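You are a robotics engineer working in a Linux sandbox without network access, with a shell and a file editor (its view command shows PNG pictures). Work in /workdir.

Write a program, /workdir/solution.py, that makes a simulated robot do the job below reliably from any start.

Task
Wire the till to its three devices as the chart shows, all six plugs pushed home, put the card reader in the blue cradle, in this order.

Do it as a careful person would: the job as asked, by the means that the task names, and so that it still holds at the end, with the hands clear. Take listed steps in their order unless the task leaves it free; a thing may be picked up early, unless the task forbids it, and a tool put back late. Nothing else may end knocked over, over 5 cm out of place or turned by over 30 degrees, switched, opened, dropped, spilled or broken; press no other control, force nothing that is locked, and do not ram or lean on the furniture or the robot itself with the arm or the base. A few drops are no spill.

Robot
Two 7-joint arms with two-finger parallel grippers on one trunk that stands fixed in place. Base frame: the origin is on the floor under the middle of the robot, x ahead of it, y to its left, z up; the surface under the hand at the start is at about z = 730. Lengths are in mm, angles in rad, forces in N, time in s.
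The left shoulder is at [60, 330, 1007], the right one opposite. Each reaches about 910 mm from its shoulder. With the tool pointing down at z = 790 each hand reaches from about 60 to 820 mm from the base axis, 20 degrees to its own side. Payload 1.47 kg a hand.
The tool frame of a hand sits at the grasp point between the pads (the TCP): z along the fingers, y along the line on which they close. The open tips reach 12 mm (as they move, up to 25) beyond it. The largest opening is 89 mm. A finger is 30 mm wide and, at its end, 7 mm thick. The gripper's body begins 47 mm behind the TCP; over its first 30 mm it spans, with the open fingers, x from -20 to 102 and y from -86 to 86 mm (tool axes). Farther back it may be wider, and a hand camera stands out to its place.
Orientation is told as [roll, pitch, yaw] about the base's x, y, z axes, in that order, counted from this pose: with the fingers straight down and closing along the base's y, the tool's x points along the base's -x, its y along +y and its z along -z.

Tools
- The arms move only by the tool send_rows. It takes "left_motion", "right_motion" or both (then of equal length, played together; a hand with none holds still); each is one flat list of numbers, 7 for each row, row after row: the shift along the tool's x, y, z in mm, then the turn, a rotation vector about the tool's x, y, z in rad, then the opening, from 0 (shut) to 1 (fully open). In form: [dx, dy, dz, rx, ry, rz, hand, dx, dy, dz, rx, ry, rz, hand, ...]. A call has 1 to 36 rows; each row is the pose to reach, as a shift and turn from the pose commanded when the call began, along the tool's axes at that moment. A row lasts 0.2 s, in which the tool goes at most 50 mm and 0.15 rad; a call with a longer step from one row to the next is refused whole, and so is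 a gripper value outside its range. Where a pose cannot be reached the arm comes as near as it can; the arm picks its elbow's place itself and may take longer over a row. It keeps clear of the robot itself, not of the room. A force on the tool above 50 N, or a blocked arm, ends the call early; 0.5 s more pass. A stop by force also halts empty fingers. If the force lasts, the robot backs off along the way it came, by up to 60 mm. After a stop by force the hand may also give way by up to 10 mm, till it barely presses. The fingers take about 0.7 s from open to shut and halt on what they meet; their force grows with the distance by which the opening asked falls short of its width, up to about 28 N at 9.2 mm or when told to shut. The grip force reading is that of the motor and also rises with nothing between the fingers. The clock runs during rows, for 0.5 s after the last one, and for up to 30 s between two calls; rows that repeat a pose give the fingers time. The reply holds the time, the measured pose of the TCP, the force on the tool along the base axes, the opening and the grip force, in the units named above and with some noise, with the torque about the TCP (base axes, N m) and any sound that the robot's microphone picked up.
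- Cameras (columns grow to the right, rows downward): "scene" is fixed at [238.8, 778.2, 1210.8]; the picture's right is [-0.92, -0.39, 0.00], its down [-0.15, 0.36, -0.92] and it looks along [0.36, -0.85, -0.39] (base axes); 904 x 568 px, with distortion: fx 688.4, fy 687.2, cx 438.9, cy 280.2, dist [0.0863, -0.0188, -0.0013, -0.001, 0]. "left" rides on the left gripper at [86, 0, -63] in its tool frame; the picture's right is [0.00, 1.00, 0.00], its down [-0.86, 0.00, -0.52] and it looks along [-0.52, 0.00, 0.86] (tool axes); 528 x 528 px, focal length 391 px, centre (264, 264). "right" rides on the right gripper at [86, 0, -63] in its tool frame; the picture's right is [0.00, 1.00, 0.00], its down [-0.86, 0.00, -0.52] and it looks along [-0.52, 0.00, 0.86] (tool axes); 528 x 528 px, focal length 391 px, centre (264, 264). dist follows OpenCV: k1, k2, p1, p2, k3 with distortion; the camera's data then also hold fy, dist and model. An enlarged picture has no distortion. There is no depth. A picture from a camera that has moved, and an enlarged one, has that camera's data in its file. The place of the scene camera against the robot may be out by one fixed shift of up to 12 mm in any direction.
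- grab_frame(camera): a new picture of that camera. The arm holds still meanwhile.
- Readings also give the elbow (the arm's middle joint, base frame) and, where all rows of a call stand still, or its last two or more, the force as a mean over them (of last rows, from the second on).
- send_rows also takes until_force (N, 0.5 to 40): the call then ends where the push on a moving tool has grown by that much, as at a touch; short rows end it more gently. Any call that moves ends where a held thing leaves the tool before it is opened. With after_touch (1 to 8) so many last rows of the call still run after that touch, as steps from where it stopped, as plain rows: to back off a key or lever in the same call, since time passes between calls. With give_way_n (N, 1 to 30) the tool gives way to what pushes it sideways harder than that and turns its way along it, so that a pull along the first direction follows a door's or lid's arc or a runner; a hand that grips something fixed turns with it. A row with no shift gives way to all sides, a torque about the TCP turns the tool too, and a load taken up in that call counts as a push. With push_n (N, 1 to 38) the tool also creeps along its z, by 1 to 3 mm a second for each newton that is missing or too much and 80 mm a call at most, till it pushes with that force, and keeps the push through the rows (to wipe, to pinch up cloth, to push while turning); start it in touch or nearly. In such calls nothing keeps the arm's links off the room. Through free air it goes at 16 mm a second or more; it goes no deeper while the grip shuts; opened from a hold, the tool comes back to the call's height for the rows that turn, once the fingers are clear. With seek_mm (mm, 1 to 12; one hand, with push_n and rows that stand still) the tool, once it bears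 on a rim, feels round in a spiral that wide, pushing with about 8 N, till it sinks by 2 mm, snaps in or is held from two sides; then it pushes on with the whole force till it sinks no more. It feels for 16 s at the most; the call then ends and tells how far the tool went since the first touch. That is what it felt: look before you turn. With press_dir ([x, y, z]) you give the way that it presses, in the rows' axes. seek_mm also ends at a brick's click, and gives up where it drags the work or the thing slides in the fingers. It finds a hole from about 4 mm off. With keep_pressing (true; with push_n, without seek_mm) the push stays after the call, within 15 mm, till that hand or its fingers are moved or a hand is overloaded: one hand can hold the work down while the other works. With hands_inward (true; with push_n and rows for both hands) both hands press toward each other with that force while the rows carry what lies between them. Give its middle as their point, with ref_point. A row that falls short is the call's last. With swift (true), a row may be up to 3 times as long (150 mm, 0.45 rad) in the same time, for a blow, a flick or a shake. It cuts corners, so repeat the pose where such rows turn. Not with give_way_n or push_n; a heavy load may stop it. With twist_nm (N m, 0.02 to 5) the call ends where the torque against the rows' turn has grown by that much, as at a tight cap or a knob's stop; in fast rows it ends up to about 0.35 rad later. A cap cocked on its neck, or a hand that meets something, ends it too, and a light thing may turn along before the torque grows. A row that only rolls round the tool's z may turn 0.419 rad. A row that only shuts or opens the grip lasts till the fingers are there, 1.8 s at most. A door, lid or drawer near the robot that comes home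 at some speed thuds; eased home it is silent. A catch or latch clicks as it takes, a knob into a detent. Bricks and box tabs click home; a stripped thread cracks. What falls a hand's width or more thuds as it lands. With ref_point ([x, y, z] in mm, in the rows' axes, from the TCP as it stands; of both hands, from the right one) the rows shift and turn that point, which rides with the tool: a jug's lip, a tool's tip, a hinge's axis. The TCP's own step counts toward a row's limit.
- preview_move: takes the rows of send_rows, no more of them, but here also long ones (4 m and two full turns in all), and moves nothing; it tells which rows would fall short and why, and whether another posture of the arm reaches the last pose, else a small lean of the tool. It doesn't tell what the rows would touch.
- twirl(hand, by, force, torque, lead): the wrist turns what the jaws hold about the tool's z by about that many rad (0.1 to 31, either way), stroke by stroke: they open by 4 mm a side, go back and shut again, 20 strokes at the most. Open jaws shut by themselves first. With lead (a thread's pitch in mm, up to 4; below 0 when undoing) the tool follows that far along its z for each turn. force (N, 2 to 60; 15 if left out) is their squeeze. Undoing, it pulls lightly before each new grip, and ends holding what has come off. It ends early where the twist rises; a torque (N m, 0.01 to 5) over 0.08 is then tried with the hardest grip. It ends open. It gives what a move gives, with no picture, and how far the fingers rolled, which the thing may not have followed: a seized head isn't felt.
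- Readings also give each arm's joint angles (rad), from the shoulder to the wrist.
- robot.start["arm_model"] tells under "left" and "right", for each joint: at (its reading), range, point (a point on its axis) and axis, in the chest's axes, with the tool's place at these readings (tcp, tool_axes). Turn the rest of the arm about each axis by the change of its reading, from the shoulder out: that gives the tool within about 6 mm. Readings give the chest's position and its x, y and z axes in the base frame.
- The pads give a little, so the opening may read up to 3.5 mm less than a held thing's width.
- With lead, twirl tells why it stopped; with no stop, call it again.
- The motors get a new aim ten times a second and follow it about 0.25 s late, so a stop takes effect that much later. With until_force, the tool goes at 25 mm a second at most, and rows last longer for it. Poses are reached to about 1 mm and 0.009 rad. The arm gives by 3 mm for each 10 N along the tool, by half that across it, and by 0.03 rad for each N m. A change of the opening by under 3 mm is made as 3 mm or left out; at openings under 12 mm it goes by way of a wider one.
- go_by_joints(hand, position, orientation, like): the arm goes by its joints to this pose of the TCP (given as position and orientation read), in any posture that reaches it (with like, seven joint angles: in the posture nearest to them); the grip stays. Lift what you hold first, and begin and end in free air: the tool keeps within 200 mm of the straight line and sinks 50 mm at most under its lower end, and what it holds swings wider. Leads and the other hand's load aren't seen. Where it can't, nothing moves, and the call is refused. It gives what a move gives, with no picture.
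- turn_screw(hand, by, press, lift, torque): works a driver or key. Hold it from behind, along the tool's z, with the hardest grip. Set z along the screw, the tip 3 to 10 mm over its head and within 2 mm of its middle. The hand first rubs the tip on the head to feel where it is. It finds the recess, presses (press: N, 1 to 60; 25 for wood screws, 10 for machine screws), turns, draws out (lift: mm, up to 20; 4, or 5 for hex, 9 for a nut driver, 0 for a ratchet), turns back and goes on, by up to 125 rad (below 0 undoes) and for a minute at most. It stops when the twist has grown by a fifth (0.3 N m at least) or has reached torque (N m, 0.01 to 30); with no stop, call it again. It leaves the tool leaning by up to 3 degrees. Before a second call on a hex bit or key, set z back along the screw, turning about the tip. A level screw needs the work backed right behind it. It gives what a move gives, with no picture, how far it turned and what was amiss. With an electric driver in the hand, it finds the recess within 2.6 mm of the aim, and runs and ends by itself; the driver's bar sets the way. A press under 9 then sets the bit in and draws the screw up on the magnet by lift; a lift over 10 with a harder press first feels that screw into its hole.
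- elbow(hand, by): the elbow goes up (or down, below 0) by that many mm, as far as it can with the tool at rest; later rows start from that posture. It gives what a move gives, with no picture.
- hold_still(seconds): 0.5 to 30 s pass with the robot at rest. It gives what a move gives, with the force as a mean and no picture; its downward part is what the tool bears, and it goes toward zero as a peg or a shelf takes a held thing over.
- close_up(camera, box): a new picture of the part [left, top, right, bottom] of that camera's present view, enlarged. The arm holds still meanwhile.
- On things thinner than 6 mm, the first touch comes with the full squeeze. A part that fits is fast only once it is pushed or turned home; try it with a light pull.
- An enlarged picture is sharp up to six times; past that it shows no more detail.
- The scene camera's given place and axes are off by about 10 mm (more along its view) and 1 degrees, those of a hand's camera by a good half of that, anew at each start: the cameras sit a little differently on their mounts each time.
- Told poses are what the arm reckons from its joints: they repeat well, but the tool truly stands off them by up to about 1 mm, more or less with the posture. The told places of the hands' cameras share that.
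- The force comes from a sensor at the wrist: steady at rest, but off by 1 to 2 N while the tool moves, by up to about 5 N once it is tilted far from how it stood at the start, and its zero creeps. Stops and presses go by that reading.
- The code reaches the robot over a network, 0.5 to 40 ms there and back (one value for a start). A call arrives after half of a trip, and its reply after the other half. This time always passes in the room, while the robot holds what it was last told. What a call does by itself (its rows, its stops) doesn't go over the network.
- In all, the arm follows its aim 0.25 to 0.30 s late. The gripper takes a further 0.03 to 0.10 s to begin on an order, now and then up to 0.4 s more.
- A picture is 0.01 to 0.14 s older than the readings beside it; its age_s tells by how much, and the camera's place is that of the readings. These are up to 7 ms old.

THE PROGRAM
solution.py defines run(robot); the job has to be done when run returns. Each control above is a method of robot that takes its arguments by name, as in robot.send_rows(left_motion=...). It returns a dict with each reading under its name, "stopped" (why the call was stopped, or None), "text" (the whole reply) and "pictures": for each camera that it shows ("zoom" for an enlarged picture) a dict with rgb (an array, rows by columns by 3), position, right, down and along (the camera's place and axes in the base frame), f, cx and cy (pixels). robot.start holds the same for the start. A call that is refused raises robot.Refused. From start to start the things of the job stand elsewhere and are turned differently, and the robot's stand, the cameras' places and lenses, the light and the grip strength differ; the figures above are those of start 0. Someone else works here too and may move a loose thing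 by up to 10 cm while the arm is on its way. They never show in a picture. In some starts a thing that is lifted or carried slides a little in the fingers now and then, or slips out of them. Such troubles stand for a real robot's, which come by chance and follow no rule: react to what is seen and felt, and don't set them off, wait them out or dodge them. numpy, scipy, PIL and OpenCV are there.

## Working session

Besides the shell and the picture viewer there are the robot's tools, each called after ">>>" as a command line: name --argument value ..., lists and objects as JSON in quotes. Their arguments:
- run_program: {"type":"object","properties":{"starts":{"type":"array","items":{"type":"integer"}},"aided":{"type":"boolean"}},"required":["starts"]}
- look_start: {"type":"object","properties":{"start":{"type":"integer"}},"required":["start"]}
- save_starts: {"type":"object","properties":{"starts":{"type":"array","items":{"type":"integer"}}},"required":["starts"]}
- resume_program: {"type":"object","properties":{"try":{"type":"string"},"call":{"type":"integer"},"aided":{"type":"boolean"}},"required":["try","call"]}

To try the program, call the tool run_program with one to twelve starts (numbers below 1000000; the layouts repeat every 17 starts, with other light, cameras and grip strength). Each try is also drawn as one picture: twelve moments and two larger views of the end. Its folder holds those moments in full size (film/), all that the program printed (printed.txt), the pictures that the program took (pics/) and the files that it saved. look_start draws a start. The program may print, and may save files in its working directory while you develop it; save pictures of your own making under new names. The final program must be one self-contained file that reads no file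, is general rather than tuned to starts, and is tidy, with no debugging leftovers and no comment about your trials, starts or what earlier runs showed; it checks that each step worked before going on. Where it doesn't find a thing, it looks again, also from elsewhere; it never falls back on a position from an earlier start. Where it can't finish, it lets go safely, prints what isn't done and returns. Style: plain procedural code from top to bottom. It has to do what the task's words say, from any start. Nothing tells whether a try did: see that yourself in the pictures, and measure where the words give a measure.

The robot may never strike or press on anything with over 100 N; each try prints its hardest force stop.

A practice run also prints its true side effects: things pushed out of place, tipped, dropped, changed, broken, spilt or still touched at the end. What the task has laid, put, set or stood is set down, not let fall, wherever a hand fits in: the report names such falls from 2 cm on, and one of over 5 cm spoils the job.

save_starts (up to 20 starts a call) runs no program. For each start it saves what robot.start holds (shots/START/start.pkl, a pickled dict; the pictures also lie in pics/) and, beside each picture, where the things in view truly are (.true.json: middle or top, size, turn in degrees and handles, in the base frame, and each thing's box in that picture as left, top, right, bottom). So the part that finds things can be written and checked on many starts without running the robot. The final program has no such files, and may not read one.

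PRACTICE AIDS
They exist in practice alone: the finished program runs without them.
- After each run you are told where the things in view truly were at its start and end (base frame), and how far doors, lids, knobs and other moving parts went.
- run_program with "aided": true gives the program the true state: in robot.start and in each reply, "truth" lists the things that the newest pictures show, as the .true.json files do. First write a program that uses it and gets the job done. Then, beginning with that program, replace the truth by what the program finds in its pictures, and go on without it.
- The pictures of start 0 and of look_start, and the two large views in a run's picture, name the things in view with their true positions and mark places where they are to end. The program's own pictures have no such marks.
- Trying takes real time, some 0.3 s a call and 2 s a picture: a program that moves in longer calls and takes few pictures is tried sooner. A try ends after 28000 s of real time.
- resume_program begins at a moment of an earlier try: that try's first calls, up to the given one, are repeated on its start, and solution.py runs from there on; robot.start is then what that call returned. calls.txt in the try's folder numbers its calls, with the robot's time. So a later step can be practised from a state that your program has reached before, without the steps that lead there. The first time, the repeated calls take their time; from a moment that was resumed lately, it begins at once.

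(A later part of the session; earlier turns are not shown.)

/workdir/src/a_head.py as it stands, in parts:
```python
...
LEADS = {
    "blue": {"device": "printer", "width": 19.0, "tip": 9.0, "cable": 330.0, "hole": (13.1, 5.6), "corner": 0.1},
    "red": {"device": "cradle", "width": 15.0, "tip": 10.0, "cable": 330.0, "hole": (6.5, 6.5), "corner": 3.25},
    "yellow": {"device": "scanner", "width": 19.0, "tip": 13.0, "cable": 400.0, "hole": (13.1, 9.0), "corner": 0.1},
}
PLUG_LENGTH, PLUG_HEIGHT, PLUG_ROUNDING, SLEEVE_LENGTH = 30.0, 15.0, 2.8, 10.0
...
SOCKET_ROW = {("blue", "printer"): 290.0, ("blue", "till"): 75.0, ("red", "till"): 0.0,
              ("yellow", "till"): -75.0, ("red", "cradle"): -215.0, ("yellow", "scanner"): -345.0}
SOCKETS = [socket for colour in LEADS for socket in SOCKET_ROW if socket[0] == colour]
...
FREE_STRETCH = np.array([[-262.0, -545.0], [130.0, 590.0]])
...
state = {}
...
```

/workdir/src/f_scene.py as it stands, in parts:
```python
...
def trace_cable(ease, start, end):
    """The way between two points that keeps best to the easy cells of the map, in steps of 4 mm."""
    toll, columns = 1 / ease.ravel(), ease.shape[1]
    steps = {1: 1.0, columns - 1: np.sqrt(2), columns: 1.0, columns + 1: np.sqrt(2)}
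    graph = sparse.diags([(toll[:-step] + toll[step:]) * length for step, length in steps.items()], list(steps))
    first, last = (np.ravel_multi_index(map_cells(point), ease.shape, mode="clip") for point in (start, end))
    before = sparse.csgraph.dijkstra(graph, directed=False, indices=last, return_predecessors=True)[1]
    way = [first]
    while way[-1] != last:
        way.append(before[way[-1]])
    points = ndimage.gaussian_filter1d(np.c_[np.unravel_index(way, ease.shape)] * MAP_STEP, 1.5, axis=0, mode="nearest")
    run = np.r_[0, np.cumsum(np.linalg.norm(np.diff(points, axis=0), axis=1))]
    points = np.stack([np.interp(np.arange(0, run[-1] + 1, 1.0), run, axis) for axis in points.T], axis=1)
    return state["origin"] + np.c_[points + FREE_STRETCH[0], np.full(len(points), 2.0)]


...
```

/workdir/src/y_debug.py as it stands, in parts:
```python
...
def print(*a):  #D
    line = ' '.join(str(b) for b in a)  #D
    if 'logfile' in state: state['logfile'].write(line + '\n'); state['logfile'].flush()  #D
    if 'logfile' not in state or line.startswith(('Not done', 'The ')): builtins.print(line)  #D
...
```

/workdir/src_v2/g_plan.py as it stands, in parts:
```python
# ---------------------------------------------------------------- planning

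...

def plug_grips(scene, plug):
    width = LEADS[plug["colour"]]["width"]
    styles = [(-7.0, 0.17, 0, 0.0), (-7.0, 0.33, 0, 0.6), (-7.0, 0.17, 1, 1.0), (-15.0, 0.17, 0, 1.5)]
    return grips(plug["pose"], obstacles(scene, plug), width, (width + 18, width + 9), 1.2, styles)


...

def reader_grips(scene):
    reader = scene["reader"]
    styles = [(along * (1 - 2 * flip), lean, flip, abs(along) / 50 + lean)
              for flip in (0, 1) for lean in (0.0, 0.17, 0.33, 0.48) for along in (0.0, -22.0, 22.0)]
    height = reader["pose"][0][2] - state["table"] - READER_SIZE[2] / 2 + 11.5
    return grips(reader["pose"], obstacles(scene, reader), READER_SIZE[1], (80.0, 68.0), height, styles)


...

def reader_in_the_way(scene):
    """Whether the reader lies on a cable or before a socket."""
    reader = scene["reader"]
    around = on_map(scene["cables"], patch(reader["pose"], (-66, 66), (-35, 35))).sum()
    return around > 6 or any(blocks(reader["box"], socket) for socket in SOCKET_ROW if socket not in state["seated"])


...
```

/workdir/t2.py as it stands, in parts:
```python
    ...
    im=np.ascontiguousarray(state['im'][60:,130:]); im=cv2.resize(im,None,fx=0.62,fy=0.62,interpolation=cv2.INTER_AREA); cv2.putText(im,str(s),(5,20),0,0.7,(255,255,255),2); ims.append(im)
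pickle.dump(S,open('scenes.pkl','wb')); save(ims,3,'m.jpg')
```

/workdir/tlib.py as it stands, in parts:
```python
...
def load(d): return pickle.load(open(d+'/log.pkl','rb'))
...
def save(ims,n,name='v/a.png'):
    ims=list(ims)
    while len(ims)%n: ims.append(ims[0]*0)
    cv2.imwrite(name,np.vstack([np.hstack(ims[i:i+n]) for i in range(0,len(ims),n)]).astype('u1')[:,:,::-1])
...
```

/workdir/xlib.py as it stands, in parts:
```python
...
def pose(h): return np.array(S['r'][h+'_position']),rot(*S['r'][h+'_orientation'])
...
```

View /workdir/m.jpg

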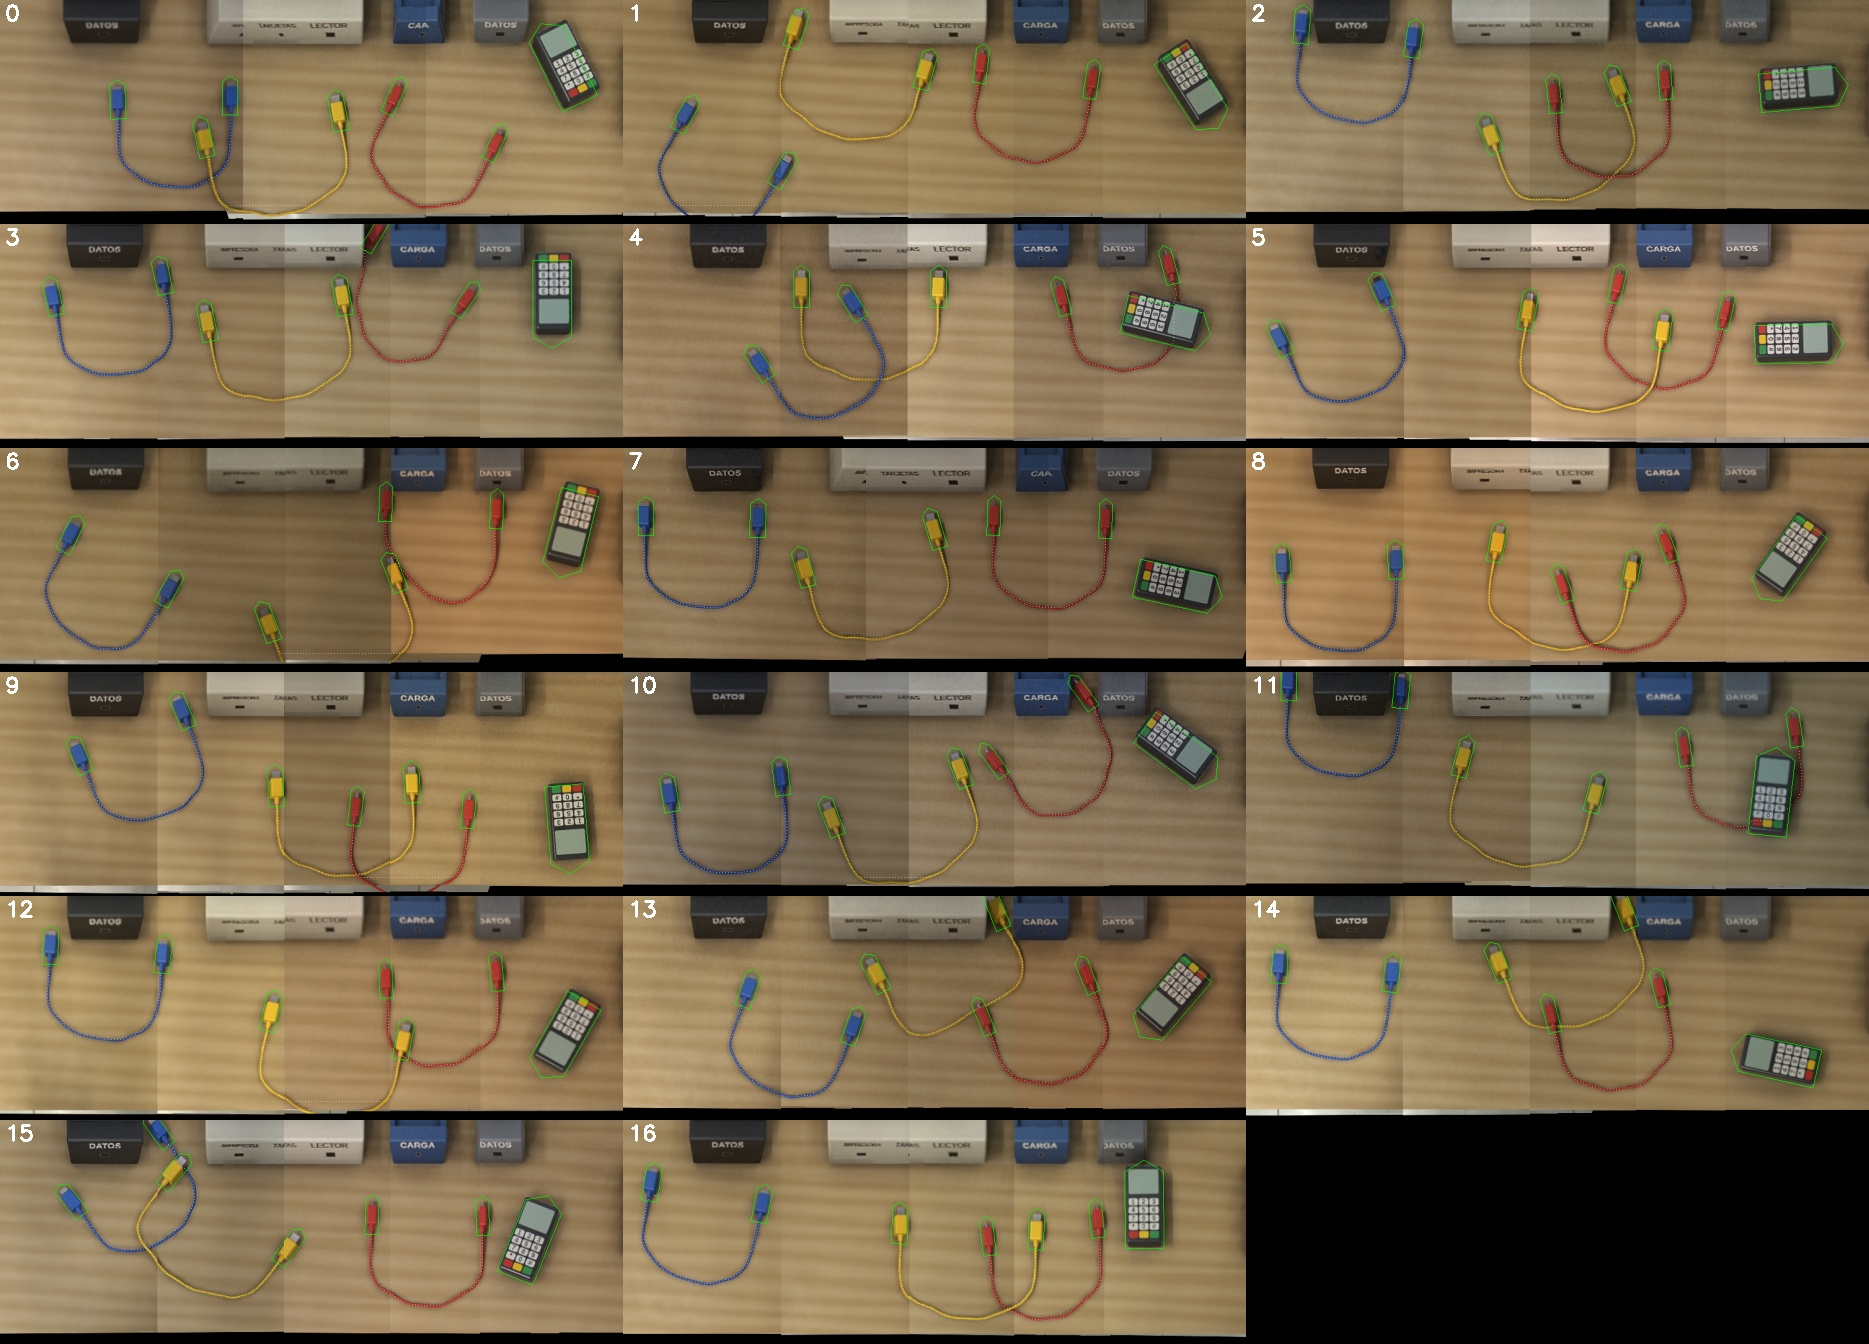

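```bash
cd /workdir && python - <<'E'
def sub(f,a,b,n=1):
    s=open(f).read(); assert s.count(a)>=1,(f,a); open(f,'w').write(s.replace(a,b) if n==0 else s.replace(a,b,n))
sub('src/a_head.py','"cable": 330.0','"cable": 347.0',0); sub('src/a_head.py','"cable": 400.0','"cable": 381.0')
sub('src/f_scene.py','in steps of 4 mm','in steps of 1 mm')
s=open('src/g_plan.py').read()
i=s.index('def plug_grips'); j=s.index('def reader_grips'); k=s.index('def reader_in_the_way')
open('src/g_a_grips.py','w').write(s[:i].replace('- planning','- grips'))
open('src/g_d_reader.py','w').write('# ---------------------------------------------------------------- plans for the reader\n\n'+s[j:k])
import os; os.remove('src/g_plan.py')
E
cat > src/g_b_order.py <<'E'
# ---------------------------------------------------------------- the order of the work
# Moves are thought through on a sketch of the counter in complex numbers, from the origin. An end of
# a lead is (middle, direction); a layout has the end for each of SOCKETS; `under` holds the pairs
# (lower, upper) of leads that cross. Costs are in about the effort of moving a plug once more.

def sketched(pose):
    return complex(*np.round(pose[0] - state["origin"])[:2]), complex(*np.round(pose[1][:2, 0], 2))


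def seat(index):
    return complex(-PLUG_LENGTH / 2, SOCKET_ROW[SOCKETS[index]]), 1 + 0j


def on_axis(end, *lengths):
    return end[0] + end[1] * np.array(lengths)


def gap(points, others):
    return np.abs(np.subtract.outer(points, others)).min()


def sketch_course(lead, ends):
    """Points along a lead from tip to tip: as it was seen, or else a curve of its length."""
    if (lead, ends) not in state["courses"]:
        share, bulge = np.linspace(0, 1, 60), np.arange(0.0, 330, 6)[:, None]
        (first, first_way), (last, last_way) = ((on_axis(end, -25)[0], end[1]) for end in ends)
        curves = ((1 - share) ** 3 * first + 3 * (1 - share) ** 2 * share * (first - bulge * first_way)
                  + 3 * (1 - share) * share ** 2 * (last - bulge * last_way) + share ** 3 * last)
        lengths = np.abs(np.diff(curves)).sum(axis=1)
        state["courses"][lead, ends] = curves[np.abs(lengths - LEADS[SOCKETS[2 * lead][0]]["cable"]).argmin()]
    return np.r_[on_axis(ends[0], 24, 12, 0, -9, -17), state["courses"][lead, ends], on_axis(ends[1], -17, -9, 0, 12, 24)]


def bars(end, index):
    """Whether a loose plug takes the room that the hand needs before a socket."""
    points = on_axis(end, -25, 0, 25) - seat(index)[0]
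    return np.any((np.abs(points.imag) < 42) & (points.real > -85))


@functools.cache
def own_trouble(index, before, after):
    """What a move of one end of a lead costs for that lead itself."""
    lead, goal, mate = index // 2, after[index % 2], after[1 - index % 2]
    mate_seated = mate == seat(index ^ 1)
    stretch = abs(on_axis(goal, -25)[0] - on_axis(mate, -25)[0]) / LEADS[SOCKETS[index][0]]["cable"]
    span = (after[0][0] - after[1][0]).imag
    overhang = FREE_STRETCH[0, 0] - sketch_course(lead, after).real.min()
    return (np.interp(stretch, [0.78, 0.92, 1.0, 1.5], [0, 0.7, 2.0, 6.0]) * (1 + 5 * mate_seated) + np.interp(span, [-40, 60, 130], [3.0, 1.0, 0])
            + max(overhang, 0) / 150 + 4 * (goal == seat(index) and not mate_seated and bars(mate, index)))


@functools.cache
def mutual_trouble(index, before, after, other, their_ends, beneath):
    """What may go wrong with another lead when one end moves, and whether the two cross afterwards."""
    start, goal = before[index % 2], after[index % 2]
    old, new, theirs = sketch_course(index // 2, before), sketch_course(index // 2, after), sketch_course(other, their_ends)
    loose = [end for number, end in enumerate(their_ends) if end != seat(2 * other + number)]
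    corners = [on_axis(start, -20)[0]] + [complex(min(end[0].real, -75) - 20, end[0].imag) for end in (start, goal)] + [on_axis(goal, -20)[0]]
    way = np.interp(np.linspace(0, 3, 100), [0, 0.5, 2.5, 3], corners)
    passes_over = gap(way, theirs) < 8
    cost = np.interp(gap(on_axis(start, -15, 0), theirs), [22, 45], [1.3, 0]) + np.interp(gap(on_axis(goal, -15, 0), theirs), [18, 30], [1.0, 0])
    swept = np.r_[old, new[::-1], way[::-1]] if index % 2 == 0 else np.r_[old, way, new[::-1]]
    for end in loose:
        if abs(np.angle((swept - end[0]) / np.roll(swept - end[0], 1)).sum()) > 3 or gap(end[0], new) < 12:
            passes_over |= gap(end[0], way) < 60
            cost += np.interp(gap(end[0], way), [40, 90], [0.3, 2.0])
        cost += 4 * (bars(end, index) if goal == seat(index) else gap(on_axis(end, -25, 0, 25), on_axis(goal, -25, 0, 25)) < 40)
    if beneath:
        must_part = SOCKETS[index][0] == "blue" or SOCKETS[2 * other][0] == "blue"
        buried = np.interp(gap(on_axis(start, 12, -10, -30), theirs), [15, 50], [1, 0])
        cost += buried * (8 - 2 * len(loose)) + passes_over * (10 if must_part else 5 - len(loose))
    return cost, gap(new, theirs) < 6


def after_move(layout, under, index, goal):
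    """The trouble that a move brings, and the layout and crossings that it leaves."""
    lead, moved = index // 2, layout[:index] + (goal,) + layout[index + 1:]
    before, after = layout[2 * lead:2 * lead + 2], moved[2 * lead:2 * lead + 2]
    total = own_trouble(index, before, after)
    for other in {0, 1, 2} - {lead}:
        cost, crossing = mutual_trouble(index, before, after, other, layout[2 * other:2 * other + 2], (lead, other) in under)
        total += cost
        if not crossing:
            under = under - {(lead, other), (other, lead)}
        elif (lead, other) not in under:
            under = under | {(other, lead)}
    return total, moved, under


@functools.cache
def outlook(layout, under):
    """The least trouble with which the loose plugs of a layout go straight to their sockets."""
    moves = [after_move(layout, under, index, seat(index)) for index in range(len(SOCKETS)) if layout[index] != seat(index)]
    return min((cost + outlook(moved, crossings) for cost, moved, crossings in moves), default=0.0)


def sketch_scene(scene):
    """The layout and the crossings as they were seen; a plug that was not seen counts as seated."""
    layout = tuple(seat(index) if socket in state["seated"] or socket not in scene["ends"] else sketched(scene["ends"][socket])
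                   for index, socket in enumerate(SOCKETS))
    state["courses"], under = {}, set()
    for remembered in (own_trouble, mutual_trouble, outlook):
        remembered.cache_clear()
    for lead, colour in enumerate(LEADS):
        if colour in scene["courses"]:
            state["courses"][lead, layout[2 * lead:2 * lead + 2]] = (scene["courses"][colour][::6] - state["origin"]) @ [1, 1j, 0]
    for (lead, colour), (other, their_colour) in itertools.permutations(enumerate(LEADS), 2):
        if scene["covering"].get((colour, their_colour), 0) > max(scene["covering"].get((their_colour, colour), 0), 1.2):
            under.add((lead, other))
    return layout, frozenset(under)


E
cat > t3.py <<'E'
from tlib import *
S=pickle.load(open('scenes.pkl','rb'))
col=[(60,90,255),(230,40,40),(240,210,40)]
def draw(layout,txt):
    im=np.full((130,340,3),110,'u1'); f=lambda z:np.c_[(500-np.atleast_1d(z).imag)/3,(70-np.atleast_1d(z).real)/3].round().astype('i4')
    cv2.polylines(im,[f(np.array([-500j,500j]))],0,(0,0,0)); cv2.polylines(im,[f(np.array([-265-500j,-265+500j]))],0,(0,0,0))
    for i in range(6): cv2.circle(im,tuple(f(seat(i)[0]+25)[0].tolist()),2,col[i//2],-1)
    for l in range(3):
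        cv2.polylines(im,[f(sketch_course(l,layout[2*l:2*l+2]))],0,col[l],1)
        for e in layout[2*l:2*l+2]: cv2.polylines(im,[f(on_axis(e,-15,15))],0,col[l],5)
    cv2.putText(im,txt,(3,12),0,.42,(255,255,255)); im[:,0]=0; return im
rows=[]
for s in map(int,sys.argv[1].split(',')):
    sc,st=S[s]; state.clear(); state.update(st); layout,under=sketch_scene(sc); t=time.time(); ims=[draw(layout,f'{s}')]; line=f'{s}: out {outlook(layout,under):.1f} |'; n=[0]*6
    for step in range(12):
        C=[]
        for i in range(6):
            if layout[i]==seat(i): continue
            stuck=layout[i][0].real>25 and layout[i][0].imag<260
            if not stuck:
                c,m,u=after_move(layout,under,i,seat(i)); C.append((1.1*c+outlook(m,u)+.1*(i<2),i,'seat',c,m,u))
            for x in (-100,-150,-195):
                for y in np.arange(-450,500,30):
                    d=abs(complex(x,y)-layout[i][0])
                    if 35<d<330:
                        c,m,u=after_move(layout,under,i,(complex(x,y),1+0j)); C.append((1+1.1*c+outlook(m,u)+d/1000+.5*n[i]-1.5*stuck,i,f'({x},{y})',c,m,u))
        if not C: break
        _,i,k,c,layout,under=min(C,key=lambda c:c[0]); name='BBRRYY'[i]+'12'[i%2]; n[i]+=1
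        line+=f' {name}{k if k!="seat" else ""}'+(f'[{c:.1f}]' if c>.05 else ''); ims.append(draw(layout,f'{name} {k} {c:.1f}'))
    print(line, '  t',round(time.time()-t,1)); rows.append((ims+[ims[0]*0]*9)[:6])
save([i for r in rows for i in r],6,'m.jpg')
E
python t3.py 0,1,2,3,4,5,6,7,8,9,10,11,12,13,14,15,16
```

```text
0: out 11.7 | Y2(-195,-90)[0.5] R1(-100,-120)[0.1] R2[0.5] R1 Y2(-195,-210)[0.7] Y1[0.6] Y2 B1 B2   t 4.1
1: out 15.5 | Y2(-150,30) R1[0.4] R2 Y1[3.1] Y2 B2[0.6] B1   t 3.0
2: out 9.3 | R1(-195,-60)[0.2] B1[0.4] B2 Y1[2.6] Y2 R1 R2   t 3.2
3: out 11.3 | Y2(-195,-210)[1.9] R1(-100,-60) R2 R1 Y1[0.2] Y2 B2[0.4] B1   t 4.0
4: out 25.9 | Y1(-195,180)[0.9] Y2(-195,-150)[0.6] R2(-100,-300)[1.2] R1[0.6] R2 B2 B1[0.8] Y1[1.3] Y2   t 4.9
5: out 14.8 | Y2(-195,-300)[0.5] B2(-100,150) Y1 R1[0.6] R2 Y2 B1 B2   t 3.8
6: out 8.6 | Y2(-195,-330)[2.1] R1(-100,-90) R2[0.1] R1 Y1[0.2] Y2 B2[0.2] B1   t 4.0
7: out 12.5 | Y2(-195,-150)[0.4] R1[0.7] R2 Y1[1.1] B2(-100,150)[0.1] Y2 B1 B2   t 3.4
8: out 8.5 | Y2(-195,-180)[0.2] B1[0.8] R1[2.0] R2 Y1[0.6] Y2 B2   t 3.1
9: out 4.1 | Y2(-150,-240)[0.1] R1(-100,-30) R2[0.3] Y1 Y2 R1 B2 B1   t 3.9
10: out 12.8 | Y2(-195,-210)[0.5] Y1[0.2] R1[0.5] R2(-100,-240) R2 Y2 B1[0.6] B2   t 3.3
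11: out 10.7 | R1(-195,-180)[0.5] B2(-100,180) Y2(-100,-150) Y1[0.8] Y2 B1[0.3] B2 R2[1.8] R1   t 4.2
12: out 7.9 | Y1(-100,90) R2(-195,-240)[1.1] R1[0.4] Y1[0.4] Y2 R2 B2[0.5] B1   t 3.7
13: out 10.2 | R1(-195,-60)[1.4] R2[0.1] Y2(-100,-270)[0.2] Y1 R1 Y2 B1 B2   t 3.6
14: out 6.1 | Y2(-195,-150)[0.2] B2(-100,150) B1 R1[2.3] R2 Y1[1.1] Y2 B2   t 3.8
15: out 5.9 | R1(-195,-60)[0.1] Y2(-100,-120)[0.4] R2[0.1] Y1[2.6] B2(-100,210) Y2 R1 B2 B1   t 3.9
16: out 15.4 | Y2(-195,-240)[0.2] Y1[0.2] B2(-100,150)[0.1] B1 B2 R2[2.6] R1[0.4] Y2   t 3.2<string>:64: RuntimeWarning: divide by zero encountered in divide
<string>:64: RuntimeWarning: invalid value encountered in divide
```

```bash
cd /workdir && sed -i 's/\[:6\])/[:7])/; s/for i in r\],6/for i in r],7/; s/(130,340,3)/(125,290,3)/; s/(500-np.atleast_1d(z).imag)\/3/(440-np.atleast_1d(z).imag)\/3/' t3.py && python t3.py 0,1,2,3,4,5,7,8,9,12,15,16 >/dev/null 2>&1
```

```text
(no output)
```

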